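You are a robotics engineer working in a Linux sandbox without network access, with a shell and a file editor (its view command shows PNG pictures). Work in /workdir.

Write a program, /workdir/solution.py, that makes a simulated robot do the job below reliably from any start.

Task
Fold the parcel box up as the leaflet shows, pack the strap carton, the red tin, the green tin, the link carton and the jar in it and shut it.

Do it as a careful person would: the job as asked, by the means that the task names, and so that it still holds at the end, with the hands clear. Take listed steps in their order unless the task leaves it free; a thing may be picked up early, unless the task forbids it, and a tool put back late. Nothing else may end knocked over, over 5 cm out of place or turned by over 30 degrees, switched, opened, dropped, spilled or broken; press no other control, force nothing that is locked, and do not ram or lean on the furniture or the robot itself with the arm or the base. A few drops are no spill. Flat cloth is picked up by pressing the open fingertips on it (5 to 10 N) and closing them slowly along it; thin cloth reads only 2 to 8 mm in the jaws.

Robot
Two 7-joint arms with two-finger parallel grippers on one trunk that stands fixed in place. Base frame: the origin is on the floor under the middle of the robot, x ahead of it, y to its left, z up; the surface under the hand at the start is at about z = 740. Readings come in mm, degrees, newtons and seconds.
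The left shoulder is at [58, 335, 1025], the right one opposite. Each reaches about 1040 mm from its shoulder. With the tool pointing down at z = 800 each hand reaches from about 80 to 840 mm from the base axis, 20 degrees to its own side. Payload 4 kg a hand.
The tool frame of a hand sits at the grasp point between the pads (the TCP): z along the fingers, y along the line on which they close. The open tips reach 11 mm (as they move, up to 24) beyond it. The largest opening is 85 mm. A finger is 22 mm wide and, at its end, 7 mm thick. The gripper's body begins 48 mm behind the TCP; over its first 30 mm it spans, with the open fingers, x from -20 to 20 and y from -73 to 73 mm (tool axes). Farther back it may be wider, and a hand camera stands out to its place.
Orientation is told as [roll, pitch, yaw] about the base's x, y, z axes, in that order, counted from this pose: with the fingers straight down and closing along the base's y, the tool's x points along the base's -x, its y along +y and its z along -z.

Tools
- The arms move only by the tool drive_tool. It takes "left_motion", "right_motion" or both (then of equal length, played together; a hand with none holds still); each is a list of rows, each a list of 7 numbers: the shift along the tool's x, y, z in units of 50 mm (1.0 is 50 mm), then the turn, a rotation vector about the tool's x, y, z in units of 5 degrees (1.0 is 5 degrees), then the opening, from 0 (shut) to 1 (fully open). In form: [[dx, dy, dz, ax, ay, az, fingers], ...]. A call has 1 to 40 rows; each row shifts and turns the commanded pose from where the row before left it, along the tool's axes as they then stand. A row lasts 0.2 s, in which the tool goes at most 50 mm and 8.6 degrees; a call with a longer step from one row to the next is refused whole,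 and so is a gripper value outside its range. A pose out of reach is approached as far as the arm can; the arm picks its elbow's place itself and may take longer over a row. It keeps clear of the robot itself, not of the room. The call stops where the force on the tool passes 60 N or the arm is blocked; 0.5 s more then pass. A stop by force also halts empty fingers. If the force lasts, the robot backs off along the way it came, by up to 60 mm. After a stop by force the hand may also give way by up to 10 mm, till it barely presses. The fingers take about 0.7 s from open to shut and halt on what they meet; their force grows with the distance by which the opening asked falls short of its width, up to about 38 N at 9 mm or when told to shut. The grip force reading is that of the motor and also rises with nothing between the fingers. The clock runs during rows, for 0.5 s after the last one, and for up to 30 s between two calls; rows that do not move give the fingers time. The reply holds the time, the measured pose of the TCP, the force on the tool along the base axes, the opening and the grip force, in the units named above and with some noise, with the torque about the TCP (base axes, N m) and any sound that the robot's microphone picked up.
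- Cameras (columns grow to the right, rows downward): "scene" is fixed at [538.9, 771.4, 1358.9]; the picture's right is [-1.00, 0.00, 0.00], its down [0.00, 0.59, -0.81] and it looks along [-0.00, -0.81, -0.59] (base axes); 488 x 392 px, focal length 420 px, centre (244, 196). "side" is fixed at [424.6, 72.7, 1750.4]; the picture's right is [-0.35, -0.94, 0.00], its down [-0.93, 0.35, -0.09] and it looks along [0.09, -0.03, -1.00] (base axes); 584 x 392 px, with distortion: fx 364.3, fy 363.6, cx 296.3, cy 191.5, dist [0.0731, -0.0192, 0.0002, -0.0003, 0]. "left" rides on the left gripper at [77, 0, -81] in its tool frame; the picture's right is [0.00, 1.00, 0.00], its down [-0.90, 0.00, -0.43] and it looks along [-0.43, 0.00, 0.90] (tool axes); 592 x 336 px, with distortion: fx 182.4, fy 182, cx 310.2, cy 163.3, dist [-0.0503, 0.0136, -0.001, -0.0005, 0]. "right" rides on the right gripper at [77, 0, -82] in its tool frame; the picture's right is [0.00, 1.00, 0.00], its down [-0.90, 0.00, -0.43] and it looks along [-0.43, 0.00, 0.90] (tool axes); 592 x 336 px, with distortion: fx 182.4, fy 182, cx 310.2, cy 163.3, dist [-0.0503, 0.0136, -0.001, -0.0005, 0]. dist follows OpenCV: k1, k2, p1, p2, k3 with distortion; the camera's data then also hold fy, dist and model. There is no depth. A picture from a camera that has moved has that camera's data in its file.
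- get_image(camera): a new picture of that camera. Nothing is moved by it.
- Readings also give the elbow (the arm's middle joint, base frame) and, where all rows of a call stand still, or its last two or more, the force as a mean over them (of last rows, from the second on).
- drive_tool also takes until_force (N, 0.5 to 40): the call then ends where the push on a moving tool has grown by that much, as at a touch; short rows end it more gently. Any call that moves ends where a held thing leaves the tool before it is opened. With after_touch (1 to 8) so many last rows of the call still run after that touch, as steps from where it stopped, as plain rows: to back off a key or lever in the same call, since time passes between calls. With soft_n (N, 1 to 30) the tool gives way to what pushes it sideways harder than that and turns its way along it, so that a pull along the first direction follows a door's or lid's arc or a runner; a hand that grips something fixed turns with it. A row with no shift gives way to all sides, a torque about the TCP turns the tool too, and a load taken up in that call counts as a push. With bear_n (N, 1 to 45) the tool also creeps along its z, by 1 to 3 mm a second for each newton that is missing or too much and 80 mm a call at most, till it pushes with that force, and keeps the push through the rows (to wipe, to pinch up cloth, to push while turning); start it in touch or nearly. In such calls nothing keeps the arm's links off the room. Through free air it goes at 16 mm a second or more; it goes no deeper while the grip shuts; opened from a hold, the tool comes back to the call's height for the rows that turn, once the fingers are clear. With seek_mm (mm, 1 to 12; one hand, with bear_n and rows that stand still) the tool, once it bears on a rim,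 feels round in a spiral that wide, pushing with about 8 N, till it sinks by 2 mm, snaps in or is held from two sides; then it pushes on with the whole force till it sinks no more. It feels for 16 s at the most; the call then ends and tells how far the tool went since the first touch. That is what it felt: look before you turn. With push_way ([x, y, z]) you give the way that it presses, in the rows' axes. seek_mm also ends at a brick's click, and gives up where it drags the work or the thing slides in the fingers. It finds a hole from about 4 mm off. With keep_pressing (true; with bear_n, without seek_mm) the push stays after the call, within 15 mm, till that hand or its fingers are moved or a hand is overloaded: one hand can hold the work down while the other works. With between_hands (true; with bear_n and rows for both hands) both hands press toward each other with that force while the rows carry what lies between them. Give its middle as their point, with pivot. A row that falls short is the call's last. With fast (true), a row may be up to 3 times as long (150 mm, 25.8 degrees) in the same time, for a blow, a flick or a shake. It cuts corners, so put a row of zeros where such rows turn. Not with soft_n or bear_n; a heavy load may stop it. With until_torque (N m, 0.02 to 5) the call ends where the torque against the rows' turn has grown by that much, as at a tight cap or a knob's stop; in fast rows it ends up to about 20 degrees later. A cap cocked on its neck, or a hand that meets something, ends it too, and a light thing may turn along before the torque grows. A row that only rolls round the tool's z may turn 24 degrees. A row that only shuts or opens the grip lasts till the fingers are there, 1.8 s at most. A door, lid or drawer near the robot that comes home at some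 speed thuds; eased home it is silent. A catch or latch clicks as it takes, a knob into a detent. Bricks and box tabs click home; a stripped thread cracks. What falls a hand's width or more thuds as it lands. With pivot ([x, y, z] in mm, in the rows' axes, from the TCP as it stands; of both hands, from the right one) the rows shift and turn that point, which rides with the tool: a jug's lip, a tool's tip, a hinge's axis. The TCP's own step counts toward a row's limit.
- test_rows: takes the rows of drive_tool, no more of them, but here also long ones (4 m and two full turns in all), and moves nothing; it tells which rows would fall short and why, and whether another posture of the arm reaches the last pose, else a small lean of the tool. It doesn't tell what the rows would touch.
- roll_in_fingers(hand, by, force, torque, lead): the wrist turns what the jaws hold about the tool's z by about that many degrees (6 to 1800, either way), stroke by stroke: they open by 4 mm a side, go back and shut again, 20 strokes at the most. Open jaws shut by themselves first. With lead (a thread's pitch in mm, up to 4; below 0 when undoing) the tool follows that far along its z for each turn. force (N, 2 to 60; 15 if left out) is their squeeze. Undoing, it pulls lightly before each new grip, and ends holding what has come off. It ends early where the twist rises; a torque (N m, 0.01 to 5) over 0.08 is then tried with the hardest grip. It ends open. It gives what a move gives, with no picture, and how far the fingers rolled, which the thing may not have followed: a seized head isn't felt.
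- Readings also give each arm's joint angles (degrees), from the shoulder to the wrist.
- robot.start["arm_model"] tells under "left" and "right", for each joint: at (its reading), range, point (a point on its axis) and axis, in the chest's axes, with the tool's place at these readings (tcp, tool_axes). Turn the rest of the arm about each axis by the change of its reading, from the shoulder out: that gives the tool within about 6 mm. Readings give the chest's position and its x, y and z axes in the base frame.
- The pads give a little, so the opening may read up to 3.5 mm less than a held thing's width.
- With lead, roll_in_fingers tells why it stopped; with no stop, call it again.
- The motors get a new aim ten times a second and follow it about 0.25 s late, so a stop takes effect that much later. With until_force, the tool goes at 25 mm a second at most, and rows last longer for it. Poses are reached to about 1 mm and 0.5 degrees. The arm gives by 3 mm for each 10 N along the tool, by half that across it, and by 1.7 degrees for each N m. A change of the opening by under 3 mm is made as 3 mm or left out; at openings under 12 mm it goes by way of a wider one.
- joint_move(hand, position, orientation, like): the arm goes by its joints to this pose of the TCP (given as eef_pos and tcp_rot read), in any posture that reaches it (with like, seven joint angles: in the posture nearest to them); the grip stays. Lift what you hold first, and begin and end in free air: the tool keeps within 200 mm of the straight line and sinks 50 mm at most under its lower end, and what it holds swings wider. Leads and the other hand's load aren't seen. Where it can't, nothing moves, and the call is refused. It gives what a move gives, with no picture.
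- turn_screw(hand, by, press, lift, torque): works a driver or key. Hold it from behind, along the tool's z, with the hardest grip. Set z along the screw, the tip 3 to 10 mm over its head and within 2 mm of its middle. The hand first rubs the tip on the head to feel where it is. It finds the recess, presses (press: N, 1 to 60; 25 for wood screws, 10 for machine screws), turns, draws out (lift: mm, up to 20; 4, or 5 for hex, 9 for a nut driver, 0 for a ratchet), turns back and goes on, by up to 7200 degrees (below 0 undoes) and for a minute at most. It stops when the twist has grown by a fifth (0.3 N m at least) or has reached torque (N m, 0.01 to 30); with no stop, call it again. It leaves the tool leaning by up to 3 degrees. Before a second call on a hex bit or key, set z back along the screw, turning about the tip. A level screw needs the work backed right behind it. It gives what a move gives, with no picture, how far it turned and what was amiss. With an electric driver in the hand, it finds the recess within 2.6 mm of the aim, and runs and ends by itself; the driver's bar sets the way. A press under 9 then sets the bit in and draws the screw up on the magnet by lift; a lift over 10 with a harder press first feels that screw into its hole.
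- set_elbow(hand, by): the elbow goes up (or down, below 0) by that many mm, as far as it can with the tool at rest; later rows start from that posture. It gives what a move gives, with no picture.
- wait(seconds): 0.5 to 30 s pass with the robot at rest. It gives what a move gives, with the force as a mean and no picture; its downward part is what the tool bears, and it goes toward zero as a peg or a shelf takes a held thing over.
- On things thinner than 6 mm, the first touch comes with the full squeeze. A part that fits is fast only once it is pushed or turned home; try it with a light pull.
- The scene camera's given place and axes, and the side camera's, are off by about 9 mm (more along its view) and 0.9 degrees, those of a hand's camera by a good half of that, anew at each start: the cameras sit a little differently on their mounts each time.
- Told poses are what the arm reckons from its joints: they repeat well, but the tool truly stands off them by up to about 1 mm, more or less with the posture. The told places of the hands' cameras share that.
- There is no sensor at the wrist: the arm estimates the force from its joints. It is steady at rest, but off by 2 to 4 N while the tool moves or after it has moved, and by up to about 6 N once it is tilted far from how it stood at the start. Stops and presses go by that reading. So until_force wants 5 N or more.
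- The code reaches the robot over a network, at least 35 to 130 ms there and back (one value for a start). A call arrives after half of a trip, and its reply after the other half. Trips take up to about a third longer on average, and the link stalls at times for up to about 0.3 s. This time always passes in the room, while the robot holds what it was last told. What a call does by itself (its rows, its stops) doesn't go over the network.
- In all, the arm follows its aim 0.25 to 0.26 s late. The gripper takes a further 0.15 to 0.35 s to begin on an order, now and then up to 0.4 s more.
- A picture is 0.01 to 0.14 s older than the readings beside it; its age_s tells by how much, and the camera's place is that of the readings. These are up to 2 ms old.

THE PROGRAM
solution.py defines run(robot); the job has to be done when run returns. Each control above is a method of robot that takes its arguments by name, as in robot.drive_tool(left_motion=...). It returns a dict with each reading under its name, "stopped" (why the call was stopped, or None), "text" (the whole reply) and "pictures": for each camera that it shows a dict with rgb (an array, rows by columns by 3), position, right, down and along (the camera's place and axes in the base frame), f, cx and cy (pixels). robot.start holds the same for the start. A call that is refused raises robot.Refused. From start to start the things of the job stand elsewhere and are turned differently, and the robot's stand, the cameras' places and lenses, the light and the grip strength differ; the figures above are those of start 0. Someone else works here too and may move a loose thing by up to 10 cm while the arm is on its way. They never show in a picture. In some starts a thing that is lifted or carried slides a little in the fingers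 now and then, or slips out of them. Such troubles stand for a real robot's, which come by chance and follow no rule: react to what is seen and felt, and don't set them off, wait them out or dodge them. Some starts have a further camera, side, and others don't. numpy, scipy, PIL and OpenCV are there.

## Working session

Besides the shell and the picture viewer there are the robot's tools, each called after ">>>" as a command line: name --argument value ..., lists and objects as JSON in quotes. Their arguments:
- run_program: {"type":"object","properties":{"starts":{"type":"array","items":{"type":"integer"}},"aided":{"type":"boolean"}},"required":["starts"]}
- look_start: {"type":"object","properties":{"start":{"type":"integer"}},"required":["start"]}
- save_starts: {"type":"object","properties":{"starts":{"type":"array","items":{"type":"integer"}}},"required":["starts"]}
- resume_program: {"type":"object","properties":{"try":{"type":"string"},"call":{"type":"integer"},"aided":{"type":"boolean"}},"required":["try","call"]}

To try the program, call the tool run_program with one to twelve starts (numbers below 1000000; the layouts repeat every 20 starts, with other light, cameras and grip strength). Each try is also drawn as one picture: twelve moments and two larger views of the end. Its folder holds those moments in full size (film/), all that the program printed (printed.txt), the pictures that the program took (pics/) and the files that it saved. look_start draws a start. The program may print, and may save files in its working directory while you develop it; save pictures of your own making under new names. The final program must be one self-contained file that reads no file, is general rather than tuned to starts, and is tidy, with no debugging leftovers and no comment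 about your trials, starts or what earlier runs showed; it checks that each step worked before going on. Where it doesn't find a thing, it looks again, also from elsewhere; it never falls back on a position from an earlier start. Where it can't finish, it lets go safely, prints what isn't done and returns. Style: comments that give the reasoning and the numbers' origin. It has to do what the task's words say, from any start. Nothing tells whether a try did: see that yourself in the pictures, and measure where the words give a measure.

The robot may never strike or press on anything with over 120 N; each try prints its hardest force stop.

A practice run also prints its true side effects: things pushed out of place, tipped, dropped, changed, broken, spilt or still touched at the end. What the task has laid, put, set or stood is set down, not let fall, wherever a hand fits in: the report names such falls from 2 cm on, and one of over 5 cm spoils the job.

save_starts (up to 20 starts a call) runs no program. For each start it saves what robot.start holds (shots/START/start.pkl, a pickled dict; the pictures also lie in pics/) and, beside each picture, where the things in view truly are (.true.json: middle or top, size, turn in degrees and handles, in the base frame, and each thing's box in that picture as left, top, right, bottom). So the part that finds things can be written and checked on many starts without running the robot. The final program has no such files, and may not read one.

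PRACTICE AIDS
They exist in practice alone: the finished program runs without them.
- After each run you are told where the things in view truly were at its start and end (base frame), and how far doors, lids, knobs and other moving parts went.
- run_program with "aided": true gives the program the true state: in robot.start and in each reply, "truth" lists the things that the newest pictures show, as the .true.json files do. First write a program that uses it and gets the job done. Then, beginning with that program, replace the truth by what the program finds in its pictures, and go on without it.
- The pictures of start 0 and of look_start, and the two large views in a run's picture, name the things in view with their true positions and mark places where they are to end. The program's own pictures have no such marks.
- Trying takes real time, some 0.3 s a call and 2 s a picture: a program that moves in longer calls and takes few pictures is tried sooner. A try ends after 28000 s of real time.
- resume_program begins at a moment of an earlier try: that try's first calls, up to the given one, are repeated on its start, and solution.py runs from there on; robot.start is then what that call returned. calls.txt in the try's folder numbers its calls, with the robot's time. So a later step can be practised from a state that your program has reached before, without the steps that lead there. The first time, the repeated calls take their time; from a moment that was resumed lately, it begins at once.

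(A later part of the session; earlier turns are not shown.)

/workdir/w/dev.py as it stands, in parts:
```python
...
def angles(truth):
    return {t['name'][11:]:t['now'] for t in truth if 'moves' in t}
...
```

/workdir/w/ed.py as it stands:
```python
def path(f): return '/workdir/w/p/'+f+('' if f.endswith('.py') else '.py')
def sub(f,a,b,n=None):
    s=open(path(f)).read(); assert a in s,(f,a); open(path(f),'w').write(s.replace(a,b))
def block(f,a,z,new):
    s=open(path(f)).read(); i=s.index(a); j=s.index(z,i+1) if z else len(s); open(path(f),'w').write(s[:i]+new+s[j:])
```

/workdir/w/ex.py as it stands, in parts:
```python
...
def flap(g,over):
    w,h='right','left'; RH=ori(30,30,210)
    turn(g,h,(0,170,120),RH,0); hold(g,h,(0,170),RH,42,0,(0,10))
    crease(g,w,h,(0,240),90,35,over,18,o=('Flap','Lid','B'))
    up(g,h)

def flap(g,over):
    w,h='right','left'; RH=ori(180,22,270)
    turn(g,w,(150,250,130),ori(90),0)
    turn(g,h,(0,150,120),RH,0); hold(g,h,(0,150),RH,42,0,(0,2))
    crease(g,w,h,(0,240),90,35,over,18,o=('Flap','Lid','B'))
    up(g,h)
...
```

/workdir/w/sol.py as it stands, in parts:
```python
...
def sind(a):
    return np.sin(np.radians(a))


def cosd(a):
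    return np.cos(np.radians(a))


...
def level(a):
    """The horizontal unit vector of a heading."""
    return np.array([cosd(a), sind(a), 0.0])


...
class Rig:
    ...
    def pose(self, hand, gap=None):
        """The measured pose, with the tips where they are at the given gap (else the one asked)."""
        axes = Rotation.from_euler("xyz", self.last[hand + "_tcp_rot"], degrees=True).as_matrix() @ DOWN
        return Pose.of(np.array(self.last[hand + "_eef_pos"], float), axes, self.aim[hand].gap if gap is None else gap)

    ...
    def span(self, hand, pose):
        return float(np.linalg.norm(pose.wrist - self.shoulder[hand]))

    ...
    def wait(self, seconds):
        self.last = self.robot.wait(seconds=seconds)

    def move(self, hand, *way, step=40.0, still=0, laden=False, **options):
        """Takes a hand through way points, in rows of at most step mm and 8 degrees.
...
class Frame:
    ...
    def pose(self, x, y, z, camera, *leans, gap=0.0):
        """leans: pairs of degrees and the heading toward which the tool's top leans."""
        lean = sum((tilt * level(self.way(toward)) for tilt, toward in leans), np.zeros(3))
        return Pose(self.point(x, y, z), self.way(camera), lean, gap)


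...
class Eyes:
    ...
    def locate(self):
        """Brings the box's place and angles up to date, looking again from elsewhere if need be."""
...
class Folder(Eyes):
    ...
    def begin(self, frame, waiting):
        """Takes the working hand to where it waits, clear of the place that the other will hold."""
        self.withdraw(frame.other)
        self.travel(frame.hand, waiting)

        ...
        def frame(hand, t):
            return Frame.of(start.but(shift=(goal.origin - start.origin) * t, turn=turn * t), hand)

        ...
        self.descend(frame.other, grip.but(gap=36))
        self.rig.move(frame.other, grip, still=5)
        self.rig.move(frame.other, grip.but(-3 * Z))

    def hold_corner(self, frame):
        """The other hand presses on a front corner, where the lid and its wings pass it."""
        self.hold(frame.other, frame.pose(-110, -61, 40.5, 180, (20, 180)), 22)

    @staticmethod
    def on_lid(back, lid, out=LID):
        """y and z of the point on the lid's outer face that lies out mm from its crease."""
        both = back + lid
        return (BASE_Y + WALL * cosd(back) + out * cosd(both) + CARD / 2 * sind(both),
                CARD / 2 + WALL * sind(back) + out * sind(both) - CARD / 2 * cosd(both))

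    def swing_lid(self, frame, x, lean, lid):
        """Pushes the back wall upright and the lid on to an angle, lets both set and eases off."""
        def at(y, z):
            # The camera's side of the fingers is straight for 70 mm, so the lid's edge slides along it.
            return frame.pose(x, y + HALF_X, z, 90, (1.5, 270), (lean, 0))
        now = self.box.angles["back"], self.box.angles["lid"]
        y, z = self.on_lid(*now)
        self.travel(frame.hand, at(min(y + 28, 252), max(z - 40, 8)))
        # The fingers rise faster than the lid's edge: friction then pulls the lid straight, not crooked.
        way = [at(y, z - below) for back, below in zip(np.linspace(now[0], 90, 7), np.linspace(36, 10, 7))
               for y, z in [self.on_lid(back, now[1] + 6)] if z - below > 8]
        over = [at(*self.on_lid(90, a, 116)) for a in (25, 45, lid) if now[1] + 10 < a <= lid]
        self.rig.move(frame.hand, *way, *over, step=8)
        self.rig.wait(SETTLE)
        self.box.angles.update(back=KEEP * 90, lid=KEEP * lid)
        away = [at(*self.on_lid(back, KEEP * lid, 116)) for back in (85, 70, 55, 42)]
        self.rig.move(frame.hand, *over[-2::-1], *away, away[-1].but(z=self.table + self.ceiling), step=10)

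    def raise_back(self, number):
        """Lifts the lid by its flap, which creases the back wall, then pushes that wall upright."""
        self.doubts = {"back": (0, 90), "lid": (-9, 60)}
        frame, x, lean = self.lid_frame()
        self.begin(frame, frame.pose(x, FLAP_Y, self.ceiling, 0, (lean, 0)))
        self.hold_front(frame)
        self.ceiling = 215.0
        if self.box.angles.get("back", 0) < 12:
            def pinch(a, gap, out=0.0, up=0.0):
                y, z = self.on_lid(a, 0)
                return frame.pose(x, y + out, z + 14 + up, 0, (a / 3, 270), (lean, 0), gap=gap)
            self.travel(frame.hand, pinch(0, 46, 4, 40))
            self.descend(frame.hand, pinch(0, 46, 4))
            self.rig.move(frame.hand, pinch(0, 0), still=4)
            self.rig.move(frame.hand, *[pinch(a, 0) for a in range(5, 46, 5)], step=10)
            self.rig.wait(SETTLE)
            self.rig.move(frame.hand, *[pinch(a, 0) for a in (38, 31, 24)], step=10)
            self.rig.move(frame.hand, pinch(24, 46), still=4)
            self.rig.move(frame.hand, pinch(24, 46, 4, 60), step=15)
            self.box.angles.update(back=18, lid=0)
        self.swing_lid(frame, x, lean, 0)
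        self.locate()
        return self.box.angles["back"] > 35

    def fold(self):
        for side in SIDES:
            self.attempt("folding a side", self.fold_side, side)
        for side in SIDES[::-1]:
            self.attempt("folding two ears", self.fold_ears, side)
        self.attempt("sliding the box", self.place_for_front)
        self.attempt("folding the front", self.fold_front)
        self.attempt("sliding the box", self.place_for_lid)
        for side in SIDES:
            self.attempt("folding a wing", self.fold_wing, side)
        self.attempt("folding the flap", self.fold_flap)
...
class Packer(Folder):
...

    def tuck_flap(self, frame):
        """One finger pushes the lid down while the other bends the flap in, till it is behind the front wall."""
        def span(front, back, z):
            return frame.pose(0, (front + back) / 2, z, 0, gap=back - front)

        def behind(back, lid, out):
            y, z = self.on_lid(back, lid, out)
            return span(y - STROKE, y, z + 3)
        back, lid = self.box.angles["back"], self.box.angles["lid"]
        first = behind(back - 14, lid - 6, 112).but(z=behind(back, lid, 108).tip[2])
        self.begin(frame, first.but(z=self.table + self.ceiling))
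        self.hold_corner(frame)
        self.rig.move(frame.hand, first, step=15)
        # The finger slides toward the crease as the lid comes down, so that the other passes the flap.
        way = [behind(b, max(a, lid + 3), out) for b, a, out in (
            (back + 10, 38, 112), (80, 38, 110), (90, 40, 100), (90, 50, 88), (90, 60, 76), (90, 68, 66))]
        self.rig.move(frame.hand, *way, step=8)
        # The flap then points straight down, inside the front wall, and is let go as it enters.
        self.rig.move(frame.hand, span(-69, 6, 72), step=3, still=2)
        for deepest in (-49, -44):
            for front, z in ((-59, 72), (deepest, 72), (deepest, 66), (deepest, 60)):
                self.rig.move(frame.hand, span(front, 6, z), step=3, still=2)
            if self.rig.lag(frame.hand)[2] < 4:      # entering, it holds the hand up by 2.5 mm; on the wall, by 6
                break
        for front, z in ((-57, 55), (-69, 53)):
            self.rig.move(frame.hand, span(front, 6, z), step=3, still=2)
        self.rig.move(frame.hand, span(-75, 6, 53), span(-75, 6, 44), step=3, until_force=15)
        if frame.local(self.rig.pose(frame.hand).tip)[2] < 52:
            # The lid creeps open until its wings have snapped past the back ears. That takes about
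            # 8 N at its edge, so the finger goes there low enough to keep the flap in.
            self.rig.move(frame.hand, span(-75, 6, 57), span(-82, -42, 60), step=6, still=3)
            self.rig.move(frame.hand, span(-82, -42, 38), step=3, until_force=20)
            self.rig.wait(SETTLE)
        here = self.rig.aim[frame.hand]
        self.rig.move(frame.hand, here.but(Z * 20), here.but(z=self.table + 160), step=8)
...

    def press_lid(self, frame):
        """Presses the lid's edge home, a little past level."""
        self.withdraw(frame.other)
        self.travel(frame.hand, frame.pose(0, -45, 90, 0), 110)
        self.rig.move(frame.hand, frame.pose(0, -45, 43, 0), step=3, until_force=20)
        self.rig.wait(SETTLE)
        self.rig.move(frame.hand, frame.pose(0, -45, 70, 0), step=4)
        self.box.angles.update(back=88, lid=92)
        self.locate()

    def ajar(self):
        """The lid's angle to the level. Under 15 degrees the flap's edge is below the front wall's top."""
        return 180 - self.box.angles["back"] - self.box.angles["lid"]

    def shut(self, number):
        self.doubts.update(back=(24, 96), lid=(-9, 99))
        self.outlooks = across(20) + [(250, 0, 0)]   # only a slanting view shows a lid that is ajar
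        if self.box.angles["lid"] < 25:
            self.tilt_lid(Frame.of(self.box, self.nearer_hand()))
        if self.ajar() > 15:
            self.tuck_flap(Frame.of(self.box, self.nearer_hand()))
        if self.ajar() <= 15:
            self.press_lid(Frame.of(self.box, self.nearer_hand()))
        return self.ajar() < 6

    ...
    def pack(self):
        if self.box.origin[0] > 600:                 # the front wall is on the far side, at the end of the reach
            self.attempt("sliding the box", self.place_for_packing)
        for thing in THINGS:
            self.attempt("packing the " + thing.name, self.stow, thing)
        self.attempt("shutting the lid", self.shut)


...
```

View /workdir/runs/114_start66/pics/570_left.png

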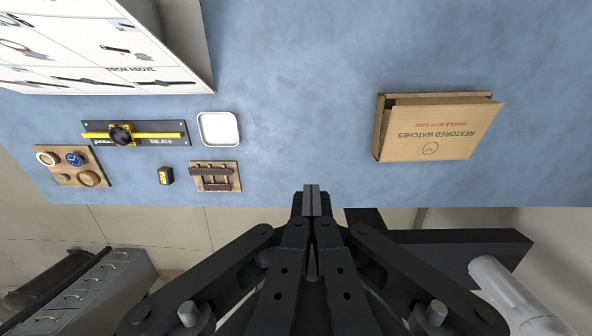

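```bash
cd /workdir/w && cp -r p p_116 && python3 - <<'F'
from ed import *
sub('f_pack','''        def span(front, back, z):
            return frame.pose(0, (front + back) / 2, z, 0, gap=back - front)
''','''        def span(front, back, z, lean=0.0):
            """The hand by the y of both fingertips and the back one's height. A lean lowers the front one."""
            gap = (back - front) / cosd(lean)
            return frame.pose(0, (front + back) / 2, z - gap / 2 * sind(lean), 0, (lean, 270), gap=gap)
''')
block('f_pack','''        # The flap then points straight down''','''        self.rig.move(frame.hand, span(-75, 6, 53), span(-75, 6, 44)''','''        # The front finger bends the flap in by its edge and guides it over the wall like a shoehorn.
        # It leans away from the crease, which would jam on it.
        for front, z, lean in ((-69, 72, 0), (-61, 72, 6), (-53, 72, 12), (-53, 65, 12), (-54, 58, 6), (-69, 53, 0)):
            self.rig.move(frame.hand, span(front, 6, z, lean), step=3, still=2)
''')
F
./mk 114_start66 18 "j.skip=16; tucktrace(j)"
```

```text
STEP 18 call 463 t=1096 shutting the lid []
```

>>> resume_program --try "114_start66" --call 463 --aided true

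```text
start 66: the program ran to its end; ended at 1259 s after 83 calls; force stops 0; side effects: none; picture: runs/117_start66/film.png
truly, at the start (base frame, mm): parcel box middle [563.0, 31.0, 741.0], turned 79.0 degrees; strap carton middle [450.0, 246.0, 749.0], turned -1.0 degrees; parcel box inside top [561.0, 31.0, 743.0], turned 79.0 degrees; red tin middle [409.0, 323.0, 752.0], turned -65.0 degrees; green tin middle [378.0, -143.0, 752.0], turned -48.0 degrees; link carton middle [483.0, -293.0, 749.0], turned -151.0 degrees; jar middle [547.0, -228.0, 754.0], turned 143.0 degrees; parcel box left side middle [538.0, -95.0, 741.0], turned to 0.0 degrees (shut 90.0, open 0.0); parcel box left back ear middle [450.0, -77.0, 741.0], turned to 0.0 degrees (shut 90.0, open 0.0); parcel box left front ear middle [629.0, -113.0, 741.0], turned to -0.0 degrees (shut 90.0, open 0.0); parcel box right lid wing middle [410.0, 181.0, 741.0], turned to 0.0 degrees (shut 90.0, open 0.0); parcel box right back ear middle [499.0, 174.0, 741.0], turned to 0.0 degrees (shut 90.0, open 0.0); parcel box left lid wing middle [364.0, -51.0, 741.0], turned to 0.0 degrees (shut 90.0, open 0.0); parcel box lid middle [390.0, 65.0, 741.0], turned to -0.0 degrees (shut 90.0, open 0.0); parcel box back wall middle [474.0, 48.0, 741.0], turned to -0.0 degrees (shut 90.0, open 0.0); parcel box lid flap middle [310.0, 80.0, 741.0], turned to 0.0 degrees (shut 90.0, open 0.0)
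truly, at the end (base frame, mm): parcel box middle [543.0, 15.0, 741.0], turned 92.0 degrees; strap carton middle [570.0, -25.0, 752.0], turned -87.0 degrees; parcel box inside top [541.0, 15.0, 743.0], turned 92.0 degrees; red tin middle [519.0, -37.0, 755.0], turned -64.0 degrees; green tin middle [519.0, 63.0, 755.0], turned 44.0 degrees; link carton middle [573.0, 69.0, 752.0], turned -178.0 degrees; jar middle [511.0, 14.0, 757.0], turned -141.0 degrees; buckle strap middle [383.0, 513.0, 759.0], turned -90.0 degrees; tail strap middle [427.0, 511.0, 759.0], turned -90.0 degrees; strap rest middle [405.0, 510.0, 748.0], turned -90.0 degrees; dish middle [530.0, 475.0, 747.0], turned -90.0 degrees; sanding block middle [410.0, 640.0, 751.0], turned -10.0 degrees; deep steel case middle [522.0, 700.0, 768.0], turned -90.0 degrees; parcel box right side middle [539.0, 121.0, 763.0], turned to 89.7 degrees (shut 90.0, open 0.0); parcel box right back ear middle [474.0, 95.0, 763.0], turned to 89.3 degrees (shut 90.0, open 0.0); parcel box right lid wing middle [534.0, 115.0, 765.0], turned to 93.9 degrees (shut 90.0, open 0.0)
truly, parts that move: parcel box left side turns from 90 (shut) to 0 (open) degrees: 0 at the start, 0 to 89.7 on the way, 89.7 at the end; parcel box left back ear turns from 90 (shut) to 0 (open) degrees: 0 at the start, 0 to 90.1 on the way, 89.3 at the end; parcel box left front ear turns from 90 (shut) to 0 (open) degrees: -0 at the start, -0 to -0 on the way, -0 at the end; parcel box right lid wing turns from 90 (shut) to 0 (open) degrees: 0 at the start, 0 to 94.9 on the way, 93.9 at the end; parcel box right back ear turns from 90 (shut) to 0 (open) degrees: 0 at the start, 0 to 89.3 on the way, 89.3 at the end; parcel box left lid wing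 turns from 90 (shut) to 0 (open) degrees: 0 at the start, 0 to 92.8 on the way, 92.5 at the end; parcel box lid turns from 90 (shut) to 0 (open) degrees: -0 at the start, -0 to 95.7 on the way, 95.7 at the end; parcel box back wall turns from 90 (shut) to 0 (open) degrees: -0 at the start, -0 to 90.6 on the way, 87.3 at the end
```

```bash
cd /workdir/w && cat > lt <<'F'
#!/bin/bash
d=$(ls -d /workdir/runs/[01]* | tail -1); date; sed 's/ r\[[^]]*\] F\[[^]]*\] |/ |/; s/ l\[ *-\?1[01][0-9][^]]*\] F\[[^]]*\]//; s/front=[0-9]* top=[0-9]* inner=[0-9]*//' $d/log.txt | grep -v "out of reach, approached as far as the arm can: row 1$" | cut -c1-170
F
chmod +x lt; ./lt
```

```text
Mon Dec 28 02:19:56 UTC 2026
STEP 17 call 463 t=1096 shutting the lid []
  pic2 n483 share 1.00 box [544.1  14.5] 91.1 err [-0.5  2.1] -0.1 back=49 lid=35(35)
  [ -0.   36.6 152.6] n490 | [-0.5  2.1  2. ] -0.1 t0  lid=37 flap=61
  [  0.  -17.  144.4] n492 | [-0.5  2.1  2. ] -0.1 t0  lid=44 flap=61
  [  0.  -36.8 125.1] n494 l[  0.3 -37.5 125.4] F[ 1.2 -0.1  0.8] g85.1 | [-0.5  2.1  2. ] -0.1 t0  lid=52 flap=61
  [  0.  -40.1 105.2] n496 l[  0.5 -40.3 105. ] F[2.  0.7 0.1] g85.1 | [-0.5  2.1  1. ] -0.1 t0  lid=56 flap=61
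  [ -0.  -38.7  86.8] n498 l[  0.6 -38.5  87.1] F[3.4 0.9 1. ] g85.1 | [-0.5  2.1  2. ] -0.1 t0  back=88 lid=60 flap=60
  [ -0.  -34.3  73.6] n500 l[ -0.  -34.7  74.8] F[ 1.8 -1.7  2.5] g85.1 | [-0.5  2.1  1. ] -0.1 t0  back=90 lid=65 flap=60
  [ -0.  -31.5  72. ] n502 l[ -0.1 -30.6  75. ] F[2.6 0.4 5.6] g79.2 | [-0.5  2.1  1. ] -0.1 t0  back=91 lid=62 flap=71
  [ -0.  -27.5  68.5] n504 l[  0.  -26.5  71.2] F[2.7 1.5 4. ] g71.2 | [-0.5  2.1  1. ] 0.9 t0  back=91 lid=63 flap=88
  [ -0.  -23.5  65.7] n506 l[  0.4 -24.   66.5] F[ 2.9 -1.5  0.5] g61.9 | [-0.5  2.1  1. ] 0.9 t0  back=88 lid=70 flap=101
  [ -0.  -23.5  58.7] n508 l[  0.4 -24.4  60.1] F[1.4 0.6 4.3] g62.3 | [-0.5  2.1  1. ] 0.9 t0  back=85 lid=78 flap=97
  [  0.  -24.   54.8] n510 l[  0.6 -25.7  57. ] F[ 1.7 -1.9  3.8] g61.6 | [-0.5  2.1  1. ] 0.9 t0  back=86 lid=82 flap=91
  [ -0.  -31.5  53. ] n512 l[  0.2 -30.9  54.4] F[2.8 1.9 2.9] g75.6 | [-0.5  2.1  1. ] 0.9 t0  back=87 lid=85 flap=92
  [ -0.  -34.5  53. ] n514 l[  0.5 -34.6  53.6] F[2.8 2.  0.3] g82.1 | [0.5 1.1 1. ] 0.9 t0  back=86 lid=87 flap=90
  [ -0.  -34.5  44. ] n516 l[  0.4 -35.5  45.8] F[ 1.2 -1.7  2.8] g82.1 | [0.5 1.1 1. ] 0.9 t0  back=87 lid=93 flap=86
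  [ -0.  -34.5  57. ] n518 l[  0.4 -34.7  57.1] F[ 2.5 -0.2 -2.2] g81.5 | [0.5 1.1 2. ] 0.9 t0  back=87 lid=93 flap=86
  [  0. -62.  60.] n520 l[  0.3 -62.3  59.8] F[ 2.   0.4 -1.3] g40.5 | [0.5 1.1 2. ] 0.9 t0  lid=93 flap=86
  [  0. -62.  38.] n522 l[  0.5 -62.8  41.7] F[3.9 0.1 5.6] g40.9 | [0.5 1.1 1. ] 0.9 t0  lid=96 flap=84
  pic22 n534 share 1.00 box [544.4  14.5] 92.1 err [0.5 1.4] -0.1 BE+=82(89) W+=98(94) flap=62(84) back=86 lid=99(96)
  pic25 n545 share 1.00 box [544.3  14.4] 92.1 err [0.7 1.3] -0.1 BE+=82(89) W+=98(94) flap=63(84) back=86 lid=99(96)
END 1259.0
```

```bash
cd /workdir/w && ./mk 114_start66 18 "j.skip=16; tucktrace(j); offset_tuck(j,2.5)"
```

```text
STEP 18 call 463 t=1096 shutting the lid []
```

>>> resume_program --try "114_start66" --call 463 --aided true

```text
start 66: the program ran to its end; ended at 1316 s after 127 calls; force stops 0; side effects: none; picture: runs/118_start66/film.png
truly, at the start (base frame, mm): parcel box middle [563.0, 31.0, 741.0], turned 79.0 degrees; strap carton middle [450.0, 246.0, 749.0], turned -1.0 degrees; parcel box inside top [561.0, 31.0, 743.0], turned 79.0 degrees; red tin middle [409.0, 323.0, 752.0], turned -65.0 degrees; green tin middle [378.0, -143.0, 752.0], turned -48.0 degrees; link carton middle [483.0, -293.0, 749.0], turned -151.0 degrees; jar middle [547.0, -228.0, 754.0], turned 143.0 degrees; parcel box left side middle [538.0, -95.0, 741.0], turned to 0.0 degrees (shut 90.0, open 0.0); parcel box left back ear middle [450.0, -77.0, 741.0], turned to 0.0 degrees (shut 90.0, open 0.0); parcel box left front ear middle [629.0, -113.0, 741.0], turned to -0.0 degrees (shut 90.0, open 0.0); parcel box right lid wing middle [410.0, 181.0, 741.0], turned to 0.0 degrees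 (shut 90.0, open 0.0); parcel box right back ear middle [499.0, 174.0, 741.0], turned to 0.0 degrees (shut 90.0, open 0.0); parcel box left lid wing middle [364.0, -51.0, 741.0], turned to 0.0 degrees (shut 90.0, open 0.0); parcel box lid middle [390.0, 65.0, 741.0], turned to -0.0 degrees (shut 90.0, open 0.0); parcel box back wall middle [474.0, 48.0, 741.0], turned to -0.0 degrees (shut 90.0, open 0.0); parcel box lid flap middle [310.0, 80.0, 741.0], turned to 0.0 degrees (shut 90.0, open 0.0)
truly, at the end (base frame, mm): parcel box middle [543.0, 14.0, 741.0], turned 94.0 degrees; strap carton middle [572.0, -25.0, 752.0], turned -86.0 degrees; parcel box inside top [542.0, 14.0, 743.0], turned 94.0 degrees; red tin middle [521.0, -39.0, 755.0], turned -62.0 degrees; green tin middle [518.0, 62.0, 755.0], turned 46.0 degrees; link carton middle [572.0, 69.0, 752.0], turned -176.0 degrees; jar middle [512.0, 13.0, 757.0], turned -139.0 degrees; buckle strap middle [383.0, 513.0, 759.0], turned -90.0 degrees; tail strap middle [427.0, 511.0, 759.0], turned -90.0 degrees; strap rest middle [405.0, 510.0, 748.0], turned -90.0 degrees; dish middle [530.0, 475.0, 747.0], turned -90.0 degrees; sanding block middle [410.0, 640.0, 751.0], turned -10.0 degrees; deep steel case middle [522.0, 700.0, 768.0], turned -90.0 degrees; parcel box right side middle [537.0, 120.0, 763.0], turned to 89.7 degrees (shut 90.0, open 0.0); parcel box right lid wing middle [532.0, 115.0, 765.0], turned to 91.5 degrees (shut 90.0, open 0.0); parcel box right back ear middle [472.0, 92.0, 763.0], turned to 89.3 degrees (shut 90.0, open 0.0)
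truly, parts that move: parcel box left side turns from 90 (shut) to 0 (open) degrees: 0 at the start, 0 to 89.7 on the way, 89.7 at the end; parcel box left back ear turns from 90 (shut) to 0 (open) degrees: 0 at the start, 0 to 90.1 on the way, 89.3 at the end; parcel box left front ear turns from 90 (shut) to 0 (open) degrees: -0 at the start, -0 to -0 on the way, -0 at the end; parcel box right lid wing turns from 90 (shut) to 0 (open) degrees: 0 at the start, 0 to 94.9 on the way, 91.5 at the end; parcel box right back ear turns from 90 (shut) to 0 (open) degrees: 0 at the start, 0 to 89.3 on the way, 89.3 at the end; parcel box left lid wing turns from 90 (shut) to 0 (open) degrees: 0 at the start, 0 to 92.8 on the way, 90 at the end; parcel box lid turns from 90 (shut) to 0 (open) degrees: -0 at the start, -0 to 95.5 on the way, 95.5 at the end; parcel box back wall turns from 90 (shut) to 0 (open) degrees: -0 at the start, -0 to 90.6 on the way, 87.2 at the end
```

```bash
cd /workdir/w && ./lt | tail -n +8; ./mk 114_start66 18 "j.skip=16; tucktrace(j); offset_tuck(j,-5)"
```

```text
  [ -0.  -38.7  86.8] n498 l[  0.7 -39.5  87.2] F[ 2.8 -0.2  1.6] g85.1 | [-0.5  4.6  1. ] -0.1 t0  back=88 lid=61 flap=61
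  [ -0.  -34.3  73.6] n500 l[ -0.7 -34.5  74.5] F[ 1.7 -0.4  2.8] g85.1 | [-0.5  4.6  1. ] -0.1 t0  back=90 lid=66 flap=60
  [ -0.  -31.5  72. ] n502 l[  0.5 -31.8  72.5] F[3.8 1.3 1.8] g76.0 | [-0.5  3.6  2. ] -0.1 t0  back=91 lid=67 flap=65
  [ -0.  -27.5  68.5] n504 l[  0.5 -28.9  69.1] F[ 2.6 -0.1  0.5] g66.9 | [-0.5  3.6  1. ] -0.1 t0  back=88 lid=72 flap=79
  [ -0.  -23.5  65.7] n506 l[  0.3 -24.4  66.1] F[ 3.1 -2.7  0.8] g60.8 | [-0.5  4.6  1. ] 0.9 t0  back=85 lid=76 flap=91
  [ -0.  -23.5  58.7] n508 l[  0.3 -25.4  60.6] F[ 1.9 -2.2  4.2] g61.6 | [-0.5  4.6  1. ] 0.9 t0  back=85 lid=79 flap=89
  [  0.  -24.   54.8] n510 l[  0.2 -23.8  60.7] F[ 3.   2.7 10. ] g62.3 | [-0.5  4.6  1. ] 0.9 t0  back=85 lid=80 flap=88
  [ -0.  -31.5  53. ] n512 l[  0.  -28.   58.6] F[ 5.4  5.5 11.2] g79.6 | [-0.5  4.6  1. ] 0.9 t0  back=91 lid=74 flap=94
  [ -0.  -34.5  53. ] n514 l[ -0.4 -32.8  59.1] F[ 3.3  4.8 10.8] g85.7 | [-0.5  4.6  1. ] 0.9 t0  back=90 lid=74 flap=94
  [ -0.  -34.5  44. ] n516 l[ -0.2 -31.9  57.9] F[ 6.4  9.7 22. ] g85.1 | [-0.5  3.6  1. ] 0.9 t0  back=91 lid=74 flap=94
  pic19 n527 share 1.00 box [544.6  13.6] 92.2 err [0.4 1.6] -0.2 flap=59(61) back=49 lid=46(45)
 RETRY 1
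  [ -0.   14.5 148.3] n534 | [0.4 1.6 2. ] -0.2 t1  lid=48 flap=61
  [ -0.  -34.1 133.4] n536 l[  1.6 -34.  133.3] F[ 1.   0.8 -0.3] g85.1 | [0.4 1.6 2. ] 0.8 t0  lid=57 flap=61
  [ -0.  -48.  114.3] n538 l[  0.8 -47.9 115.4] F[ 3.3 -0.5  2.3] g85.1 | [0.4 1.6 1. ] 0.8 t0  lid=62 flap=61
  [  0.  -40.1 105.2] n540 l[  0.6 -40.5 106.3] F[ 1.8 -0.2  2.5] g85.1 | [0.4 1.6 1. ] 0.8 t0  lid=63 flap=61
  [  0.  -38.7  86.8] n542 l[  0.5 -38.8  88.3] F[ 2.9 -0.4  3.2] g85.7 | [0.4 1.6 1. ] 0.8 t0  back=82 lid=66 flap=61
  [  0.  -34.3  73.6] n544 l[  0.4 -34.2  74.1] F[ 1.9 -1.4  0.2] g85.1 | [0.4 1.6 1. ] 0.8 t0  back=84 lid=72 flap=60
  [  0.  -31.5  72. ] n546 l[  0.7 -31.5  72.8] F[ 3.7 -0.1  0.2] g73.2 | [0.4 1.6 1. ] 0.8 t0  back=86 lid=73 flap=64
  [ -0.  -27.5  68.5] n548 l[  0.7 -27.7  68.9] F[ 3.2 -2.8 -0.7] g67.6 | [0.4 1.6 2. ] 0.8 t0  back=85 lid=75 flap=80
  [ -0.  -23.5  65.7] n550 l[  0.5 -24.5  66.3] F[ 1.  -2.6  0.1] g61.2 | [0.4 1.6 1. ] 0.8 t0  back=85 lid=76 flap=95
  [ -0.  -23.5  58.7] n552 l[  0.7 -25.5  61.2] F[ 0.  -2.3  3.4] g61.9 | [0.4 1.6 1. ] 0.8 t0  back=85 lid=78 flap=94
  [ -0.  -24.   54.8] n554 l[  0.4 -25.2  57.2] F[ 1.2 -3.3  2.9] g62.3 | [-0.6  1.7  1. ] 0.8 t0  back=86 lid=82 flap=91
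  [  0.  -31.5  53. ] n556 l[  0.4 -29.9  54.9] F[3.  1.8 3.5] g76.4 | [0.4 1.6 1. ] 0.8 t0  back=88 lid=83 flap=93
  [ -0.  -34.5  53. ] n558 l[  0.4 -33.8  54. ] F[1.1 1.8 2.6] g82.1 | [0.4 1.6 1. ] 0.8 t0  back=87 lid=85 flap=92
  [ -0.  -34.5  44. ] n560 l[  0.6 -34.4  45.9] F[1.1 1.6 3.5] g82.1 | [0.4 1.6 1. ] 0.8 t0  back=87 lid=93 flap=86
  [ -0.  -34.5  57. ] n562 l[  0.6 -34.9  57.2] F[ 1.8  0.5 -0.2] g81.5 | [0.4 1.6 2. ] 0.8 t0  back=87 lid=93 flap=86
  [ -0. -62.  60.] n564 l[  0.5 -61.7  59.9] F[ 2.1 -0.5 -1. ] g40.5 | [0.4 1.6 2. ] 0.8 t0  lid=93 flap=86
  [ -0. -62.  38.] n566 l[  0.9 -62.7  42.2] F[2.5 0.3 6.4] g41.2 | [0.4 1.6 1. ] 0.8 t0  lid=95 flap=84
  pic39 n577 share 1.00 box [545.   13.6] 93.7 err [0.6 2. ] 0.3 BE+=82(89) W+=98(92) flap=66(84) back=86 lid=96(96)
  pic42 n589 share 1.00 box [545.1  13.5] 93.7 err [0.7 2.1] 0.3 BE+=82(89) W+=98(92) flap=64(84) back=86 lid=98(96)
END 1315.5
STEP 18 call 463 t=1096 shutting the lid []
```

>>> resume_program --try "114_start66" --call 463 --aided true

```text
start 66: the program ran to its end; ended at 1259 s after 84 calls; force stops 0; side effects: none; picture: runs/119_start66/film.png
truly, at the start (base frame, mm): parcel box middle [563.0, 31.0, 741.0], turned 79.0 degrees; strap carton middle [450.0, 246.0, 749.0], turned -1.0 degrees; parcel box inside top [561.0, 31.0, 743.0], turned 79.0 degrees; red tin middle [409.0, 323.0, 752.0], turned -65.0 degrees; green tin middle [378.0, -143.0, 752.0], turned -48.0 degrees; link carton middle [483.0, -293.0, 749.0], turned -151.0 degrees; jar middle [547.0, -228.0, 754.0], turned 143.0 degrees; parcel box left side middle [538.0, -95.0, 741.0], turned to 0.0 degrees (shut 90.0, open 0.0); parcel box left back ear middle [450.0, -77.0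, 741.0], turned to 0.0 degrees (shut 90.0, open 0.0); parcel box left front ear middle [629.0, -113.0, 741.0], turned to -0.0 degrees (shut 90.0, open 0.0); parcel box right lid wing middle [410.0, 181.0, 741.0], turned to 0.0 degrees (shut 90.0, open 0.0); parcel box right back ear middle [499.0, 174.0, 741.0], turned to 0.0 degrees (shut 90.0, open 0.0); parcel box left lid wing middle [364.0, -51.0, 741.0], turned to 0.0 degrees (shut 90.0, open 0.0); parcel box lid middle [390.0, 65.0, 741.0], turned to -0.0 degrees (shut 90.0, open 0.0); parcel box back wall middle [474.0, 48.0, 741.0], turned to -0.0 degrees (shut 90.0, open 0.0); parcel box lid flap middle [310.0, 80.0, 741.0], turned to 0.0 degrees (shut 90.0, open 0.0)
truly, at the end (base frame, mm): parcel box middle [545.0, 16.0, 741.0], turned 91.0 degrees; strap carton middle [572.0, -24.0, 752.0], turned -89.0 degrees; parcel box inside top [543.0, 16.0, 743.0], turned 91.0 degrees; red tin middle [521.0, -35.0, 755.0], turned -65.0 degrees; green tin middle [522.0, 65.0, 755.0], turned 43.0 degrees; link carton middle [576.0, 70.0, 752.0], turned -179.0 degrees; jar middle [513.0, 16.0, 757.0], turned -142.0 degrees; buckle strap middle [383.0, 513.0, 759.0], turned -90.0 degrees; tail strap middle [427.0, 511.0, 759.0], turned -90.0 degrees; strap rest middle [405.0, 510.0, 748.0], turned -90.0 degrees; dish middle [530.0, 475.0, 747.0], turned -90.0 degrees; sanding block middle [410.0, 640.0, 751.0], turned -10.0 degrees; deep steel case middle [522.0, 700.0, 768.0], turned -90.0 degrees; parcel box right back ear middle [478.0, 97.0, 763.0], turned to 89.3 degrees (shut 90.0, open 0.0); parcel box right side middle [544.0, 122.0, 763.0], turned to 89.3 degrees (shut 90.0, open 0.0); parcel box right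 lid wing middle [539.0, 116.0, 767.0], turned to 94.0 degrees (shut 90.0, open 0.0)
truly, parts that move: parcel box left side turns from 90 (shut) to 0 (open) degrees: 0 at the start, 0 to 89.5 on the way, 89.3 at the end; parcel box left back ear turns from 90 (shut) to 0 (open) degrees: 0 at the start, 0 to 90.1 on the way, 89.3 at the end; parcel box left front ear turns from 90 (shut) to 0 (open) degrees: -0 at the start, -0 to -0 on the way, -0 at the end; parcel box right lid wing turns from 90 (shut) to 0 (open) degrees: 0 at the start, 0 to 94.9 on the way, 94 at the end; parcel box right back ear turns from 90 (shut) to 0 (open) degrees: 0 at the start, 0 to 89.3 on the way, 89.3 at the end; parcel box left lid wing turns from 90 (shut) to 0 (open) degrees: 0 at the start, 0 to 92.8 on the way, 92.5 at the end; parcel box lid turns from 90 (shut) to 0 (open) degrees: -0 at the start, -0 to 94 on the way, 94 at the end; parcel box back wall turns from 90 (shut) to 0 (open) degrees: -0 at the start, -0 to 90.6 on the way, 87.1 at the end
```

```bash
cd /workdir/w && ./lt | tail -n +8
```

```text
  [ -0.  -38.7  86.8] n498 l[  0.5 -38.8  87.6] F[ 2.4 -0.2  2.5] g85.1 | [-0.5 -2.9  1. ] 0.9 t0  back=87 lid=60 flap=60
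  [ -0.  -34.3  73.6] n500 l[ -0.1 -34.7  74.1] F[ 1.4 -1.7  2.9] g85.7 | [-0.5 -2.9  1. ] 0.9 t0  back=88 lid=65 flap=60
  [  0.  -31.5  72. ] n502 l[  0.3 -30.6  76.6] F[4.5 0.7 7.3] g79.6 | [-0.5 -2.9  1. ] 0.9 t0  back=90 lid=59 flap=76
  [ -0.  -27.5  68.5] n504 l[  0.6 -27.   72.9] F[3.4 0.2 5.8] g71.6 | [-0.5 -2.9  1. ] 0.9 t0  back=90 lid=60 flap=92
  [  0.  -23.5  65.7] n506 l[  0.4 -23.3  67.8] F[ 3.  -0.3  3.1] g63.3 | [-0.5 -2.9  1. ] 0.9 t0  back=89 lid=65 flap=107
  [  0.  -23.5  58.7] n508 l[  0.3 -24.1  61.4] F[1.1 0.8 5.7] g62.3 | [-0.5 -2.9  1. ] 0.9 t0  back=86 lid=74 flap=108
  [ -0.  -24.   54.8] n510 l[  0.5 -26.   58.7] F[ 2.3 -3.   4.7] g61.9 | [-0.5 -2.9  1. ] 0.9 t0  back=86 lid=80 flap=102
  [  0.  -31.5  53. ] n512 l[  0.6 -30.9  54.4] F[2.5 1.4 3.8] g76.0 | [-0.5 -2.9  1. ] 0.9 t0  back=88 lid=84 flap=93
  [ -0.  -34.5  53. ] n514 l[  0.3 -33.7  53.9] F[1.6 1.9 4.4] g81.5 | [-0.5 -2.9  1. ] 0.9 t0  back=87 lid=85 flap=91
  [ -0.  -34.5  44. ] n516 l[  0.1 -34.5  49.6] F[ 0.9  2.  11.1] g83.2 | [-0.5 -2.9  1. ] 0.9 t0  back=87 lid=88 flap=91
  [ -0.  -34.5  57. ] n518 l[ -0.  -35.   57.2] F[ 3.7 -0.4 -0.9] g81.1 | [-0.5 -2.9  1. ] 0.9 t0  back=87 lid=88 flap=91
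  [  0. -62.  60.] n520 l[  0.4 -62.4  60.3] F[ 1.8  1.  -1.6] g40.1 | [ 0.4 -5.9  1. ] -0.1 t0  lid=88 flap=90
   TXT 521 stopped in row 8 (left hand): the force on the tool changed by as much as was asked; the commanded pose now lies on the row's line, as far along as the tool go
  [  0. -62.  38.] n522 l[  0.5 -62.7  53.8] F[3.7 2.1 2.3] g40.5 | [ 0.4 -5.9  1. ] -0.1 t0  lid=90 flap=89
  pic22 n534 share 1.00 box [547.1  15.7] 90.8 err [0.3 2.1] 0.2 BE+=79(89) W+=98(94) flap=70(89) back=86 lid=91(89)
  pic25 n546 share 1.00 box [546.9  15.9] 90.8 err [0.2 1.9] 0.2 BE+=78(89) W+=98(94) flap=68(86) back=86 lid=94(94)
END 1258.7
```

```bash
cd /workdir/w && python3 - <<'F'
from ed import *
block('f_pack','''    def tuck_flap(self, frame):''','''    def press_lid(self, frame):''','''    @staticmethod
    def straddle(frame, front, back, z, lean=0.0):
        """The hand over the lid, by the y of both fingertips and the back one's height. A lean lowers the front one."""
        gap = (back - front) / cosd(lean)
        return frame.pose(0, (front + back) / 2, z - gap / 2 * sind(lean), 0, (lean, 270), gap=gap)

    def lower_lid(self, frame):
        """The back finger brings the lid down to about 25 degrees, with the front one before the flap."""
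        def behind(back, lid, out):
            y, z = self.on_lid(back, lid, out)
            return self.straddle(frame, y - STROKE, y, z + 3)
        back, lid = self.box.angles["back"], self.box.angles["lid"]
        # The finger slides toward the crease as the lid comes down, so that the other passes the flap.
        way = [behind(back - 14, lid - 6, 112).but(z=behind(back, lid, 108).tip[2])]
        way += [behind(b, max(a, lid + 3), out) for b, a, out in (
            (back + 10, 38, 112), (80, 38, 110), (90, 40, 100), (90, 50, 88), (90, 60, 76), (90, 68, 66))]
        if self.ajar() < 25:                         # the flap stands on the front wall
            way = [behind(90, 68, 66)]
        self.begin(frame, way[0].but(z=self.table + self.ceiling))
        self.hold_corner(frame)
        self.rig.move(frame.hand, way[0], step=15)
        self.rig.move(frame.hand, *way, step=8)

    def guide_flap(self, frame, deepest):
        """The front finger bends the flap in and guides it behind the wall like a shoehorn. Tells if it went in.

        The finger leans away from the flap's crease, which would jam on it.
        """
        for front, z, lean in ((-69, 72, 0), (-61, 72, 6), (deepest, 72, 12), (deepest, 65, 12), (deepest - 1, 58, 6),
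                               (-69, 53, 0)):
            self.rig.move(frame.hand, self.straddle(frame, front, 6, z, lean), step=3, still=2)
        return self.rig.lag(frame.hand)[2] < 4       # inside, it holds the hand up by 2 mm; on the wall, by 6

    def tuck_flap(self, frame):
        """Shuts the lid with its flap behind the front wall, whose inner face is at y = -61."""
        def span(*place):
            return self.straddle(frame, *place)
        self.lower_lid(frame)
        if self.guide_flap(frame, -51.5) or self.guide_flap(frame, -47):
            self.rig.move(frame.hand, span(-75, 6, 53), span(-75, 6, 44), step=3, until_force=15)
            # The lid creeps open until its wings have snapped past the back ears. That takes about
            # 8 N at its edge, so the finger goes there low enough to keep the flap in.
            self.rig.move(frame.hand, span(-75, 6, 57), span(-82, -42, 60), step=6, still=3)
            self.rig.move(frame.hand, span(-82, -42, 38), step=3, until_force=20)
            self.rig.wait(SETTLE)
        here = self.rig.aim[frame.hand]
        self.rig.move(frame.hand, here.but(Z * 20), here.but(z=self.table + 160), step=8)
        self.box.angles.update(back=88, lid=90)
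        self.doubts["flap"] = (30, 120)
        self.locate()

''')
sub('f_pack','''"""The lid's angle to the level. Under 15 degrees the flap's edge is below the front wall's top."""''','''"""The lid's angle to the level. It is 15 degrees when the flap's edge stands on the front wall."""''')
sub('f_pack','self.ajar() > 15','self.ajar() > 12')
sub('f_pack','self.ajar() <= 15','self.ajar() <= 12')
sub('f_pack','self.box.origin[0] > 600: ','self.box.origin[0] > 575: ')
F
./mk 114_start66 18 "j.skip=16; j.rig.aim={h:j.rig.pose(h,0) for h in HANDS}; j.rig.aim['left']=j.rig.pose('left',0); j.box.angles.update(back=85,lid=80); j.doubts.update(back=(24,96),lid=(-9,99)); j.outlooks=across(20)+[(250,0,0)]; j.locate(); tucktrace(j)"
```

```text
STEP 18 call 463 t=1096 shutting the lid []
```

>>> resume_program --try "114_start66" --call 514 --aided true

```text
start 66: the program ran to its end; ended at 1366 s after 87 calls; force stops 1, the hardest at 71 N; side effects: none; picture: runs/120_start66/film.png
truly, at the start (base frame, mm): parcel box middle [563.0, 31.0, 741.0], turned 79.0 degrees; strap carton middle [450.0, 246.0, 749.0], turned -1.0 degrees; parcel box inside top [561.0, 31.0, 743.0], turned 79.0 degrees; red tin middle [409.0, 323.0, 752.0], turned -65.0 degrees; green tin middle [378.0, -143.0, 752.0], turned -48.0 degrees; link carton middle [483.0, -293.0, 749.0], turned -151.0 degrees; jar middle [547.0, -228.0, 754.0], turned 143.0 degrees; parcel box left side middle [538.0, -95.0, 741.0], turned to 0.0 degrees (shut 90.0, open 0.0); parcel box left back ear middle [450.0, -77.0, 741.0], turned to 0.0 degrees (shut 90.0, open 0.0); parcel box left front ear middle [629.0, -113.0, 741.0], turned to -0.0 degrees (shut 90.0, open 0.0);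 parcel box right lid wing middle [410.0, 181.0, 741.0], turned to 0.0 degrees (shut 90.0, open 0.0); parcel box right back ear middle [499.0, 174.0, 741.0], turned to 0.0 degrees (shut 90.0, open 0.0); parcel box left lid wing middle [364.0, -51.0, 741.0], turned to 0.0 degrees (shut 90.0, open 0.0); parcel box lid middle [390.0, 65.0, 741.0], turned to -0.0 degrees (shut 90.0, open 0.0); parcel box back wall middle [474.0, 48.0, 741.0], turned to -0.0 degrees (shut 90.0, open 0.0); parcel box lid flap middle [310.0, 80.0, 741.0], turned to 0.0 degrees (shut 90.0, open 0.0)
truly, at the end (base frame, mm): parcel box middle [544.0, 14.0, 741.0], turned 94.0 degrees; strap carton middle [574.0, -24.0, 752.0], turned -85.0 degrees; parcel box inside top [543.0, 14.0, 743.0], turned 94.0 degrees; red tin middle [523.0, -39.0, 755.0], turned -61.0 degrees; green tin middle [519.0, 62.0, 755.0], turned 47.0 degrees; link carton middle [572.0, 70.0, 752.0], turned -175.0 degrees; jar middle [513.0, 13.0, 757.0], turned -138.0 degrees; buckle strap middle [383.0, 513.0, 759.0], turned -90.0 degrees; tail strap middle [427.0, 511.0, 759.0], turned -90.0 degrees; strap rest middle [405.0, 510.0, 748.0], turned -90.0 degrees; dish middle [530.0, 475.0, 747.0], turned -90.0 degrees; sanding block middle [410.0, 640.0, 751.0], turned -10.0 degrees; deep steel case middle [522.0, 700.0, 768.0], turned -90.0 degrees; parcel box right side middle [536.0, 120.0, 763.0], turned to 89.7 degrees (shut 90.0, open 0.0); parcel box right lid wing middle [531.0, 115.0, 765.0], turned to 90.5 degrees (shut 90.0, open 0.0); parcel box right back ear middle [472.0, 91.0, 763.0], turned to 89.3 degrees (shut 90.0, open 0.0)
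truly, parts that move: parcel box left side turns from 90 (shut) to 0 (open) degrees: 0 at the start, 0 to 89.7 on the way, 89.7 at the end; parcel box left back ear turns from 90 (shut) to 0 (open) degrees: 0 at the start, 0 to 92.4 on the way, 89.3 at the end; parcel box left front ear turns from 90 (shut) to 0 (open) degrees: -0 at the start, -0 to -0 on the way, -0 at the end; parcel box right lid wing turns from 90 (shut) to 0 (open) degrees: 0 at the start, 0 to 94.9 on the way, 90.5 at the end; parcel box right back ear turns from 90 (shut) to 0 (open) degrees: 0 at the start, 0 to 89.3 on the way, 89.3 at the end; parcel box left lid wing turns from 90 (shut) to 0 (open) degrees: 0 at the start, 0 to 92.8 on the way, 89.9 at the end; parcel box lid turns from 90 (shut) to 0 (open) degrees: -0 at the start, -0 to 95.7 on the way, 95.7 at the end; parcel box back wall turns from 90 (shut) to 0 (open) degrees: -0 at the start, -0 to 90.6 on the way, 87.3 at the end
shutting the lid: stopped in row 10 (left hand): the force on the tool passed its limit at 71 N (the readings are from after the stop); the commanded pose is now the measured one
```

```bash
cd /workdir/w && ./lt; ./mk 114_start60 17 "tucktrace(j); offset_tuck(j,-3)"
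```

```text
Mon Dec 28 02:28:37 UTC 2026
  pic2 n469 share 1.00 box [544.9  14.2] 92.6 err [-0.1  1.9] -0.6 BE+=82(89) flap=74(88) back=85 lid=80(80)
STEP 17 call 469 t=1230 shutting the lid []
   TXT 475 stopped in row 10 (left hand): the force on the tool passed its limit at 71 N (the readings are from after the stop); the commanded pose is now the measured on
 HITCH stopped in row 10 (left hand): the force on the tool passed its limit at 71 N (the readings are from after the stop); the commanded pose is now the measured one ['
  pic5 n484 share 0.99 box [547.   14.1] 93.0 err [0. 3.] -0.0 BE+=82(86) flap=73(62) back=49 lid=48(46)
 RETRY 1
  [  0.   89.1 144.4] n493 | [0. 3. 2.] -0.0 t0  back=51 lid=46 flap=62
  [  0.   12.5 147.4] n495 | [-0.  2.  2.] -0.0 t0  lid=49 flap=62
  [ -0.  -36.7 131.3] n497 l[  0.7 -36.5 130.9] F[0.7 0.9 0.1] g85.1 | [-0.  2.  2.] -0.0 t0  lid=59 flap=62
  [  0. -50. 112.] n499 l[  0.4 -50.  113.3] F[ 1.2 -0.3  0.9] g85.1 | [-0.  2.  1.] -0.0 t0  lid=63 flap=62
  [ -0.  -40.8 104.4] n501 l[  0.7 -39.6 104.4] F[3.5 0.4 0.2] g85.1 | [-0.  2.  2.] -0.0 t0  lid=63 flap=62
  [  0.  -38.7  86.8] n503 l[ -0.1 -38.4  87.6] F[ 1.1  2.1 -1.8] g85.1 | [-0.  2.  2.] -0.0 t0  back=83 lid=67 flap=62
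  [  0.  -34.3  73.6] n505 l[  0.5 -34.1  74. ] F[ 2.2 -0.  -0.1] g85.1 | [-0.  2.  1.] 1.0 t0  back=84 lid=73 flap=62
  [ -0.  -31.5  72. ] n507 l[  0.5 -30.9  71.9] F[3.7 1.5 0.3] g75.2 | [-0.  2.  1.] 1.0 t0  back=85 lid=74 flap=62
  [ -0.  -27.5  68.5] n509 l[  0.8 -27.6  67.9] F[ 1.3 -0.8  0.7] g68.4 | [-0.  2.  1.] 1.0 t0  back=85 lid=75 flap=79
  [  0.  -22.8  65.9] n511 l[  0.1 -23.6  65.9] F[ 2.2 -2.5 -0.4] g59.3 | [0. 3. 1.] 1.0 t0  back=85 lid=75 flap=97
  [  0.  -22.8  58.9] n513 l[  0.2 -23.9  61.2] F[ 0.1 -3.4  1.7] g60.8 | [0. 3. 1.] 1.0 t0  back=85 lid=78 flap=97
  [ -0.  -23.3  54.9] n515 l[  0.5 -24.   57.2] F[ 2.6 -5.2  2.8] g61.2 | [0. 3. 1.] 1.0 t0  back=86 lid=82 flap=94
  [ -0.  -31.5  53. ] n517 l[  0.7 -30.8  53.1] F[2.2 2.7 1.2] g75.6 | [0. 3. 1.] 1.0 t0  back=87 lid=87 flap=90
  [  0.  -34.5  53. ] n519 l[  0.4 -34.   51.7] F[ 2.1 -0.4 -0.3] g81.5 | [0. 3. 2.] 1.0 t0  back=87 lid=89 flap=89
  [  0.  -34.5  44. ] n521 l[  0.3 -34.8  43.8] F[ 2.3 -0.3  2.6] g81.5 | [0. 3. 1.] 1.0 t0  back=87 lid=94 flap=85
  [  0.  -34.5  57. ] n523 l[  0.8 -34.3  56. ] F[1.6 0.4 0.2] g81.5 | [0. 3. 2.] 1.0 t0  back=87 lid=94 flap=85
  [ -0. -62.  60.] n525 l[  0.6 -61.7  59.3] F[ 2.1  0.3 -0.9] g40.1 | [0. 3. 2.] 1.0 t0  lid=94 flap=85
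  [ -0. -62.  38.] n527 l[  0.8 -62.3  41.5] F[3.3 0.9 7.4] g40.9 | [0. 3. 1.] 1.0 t0  lid=96 flap=84
  pic26 n538 share 1.00 box [545.9  13.9] 94.7 err [0.3 1.9] -0.7 BE+=82(89) W+=97(90) flap=68(84) back=86 lid=94(96)
  pic29 n549 share 1.00 box [546.3  14.1] 94.7 err [0.1 2.3] -0.7 BE+=82(89) W+=97(90) flap=65(84) back=86 lid=97(96)
END 1366.3
STEP 17 call 444 t=1052 shutting the lid []
```

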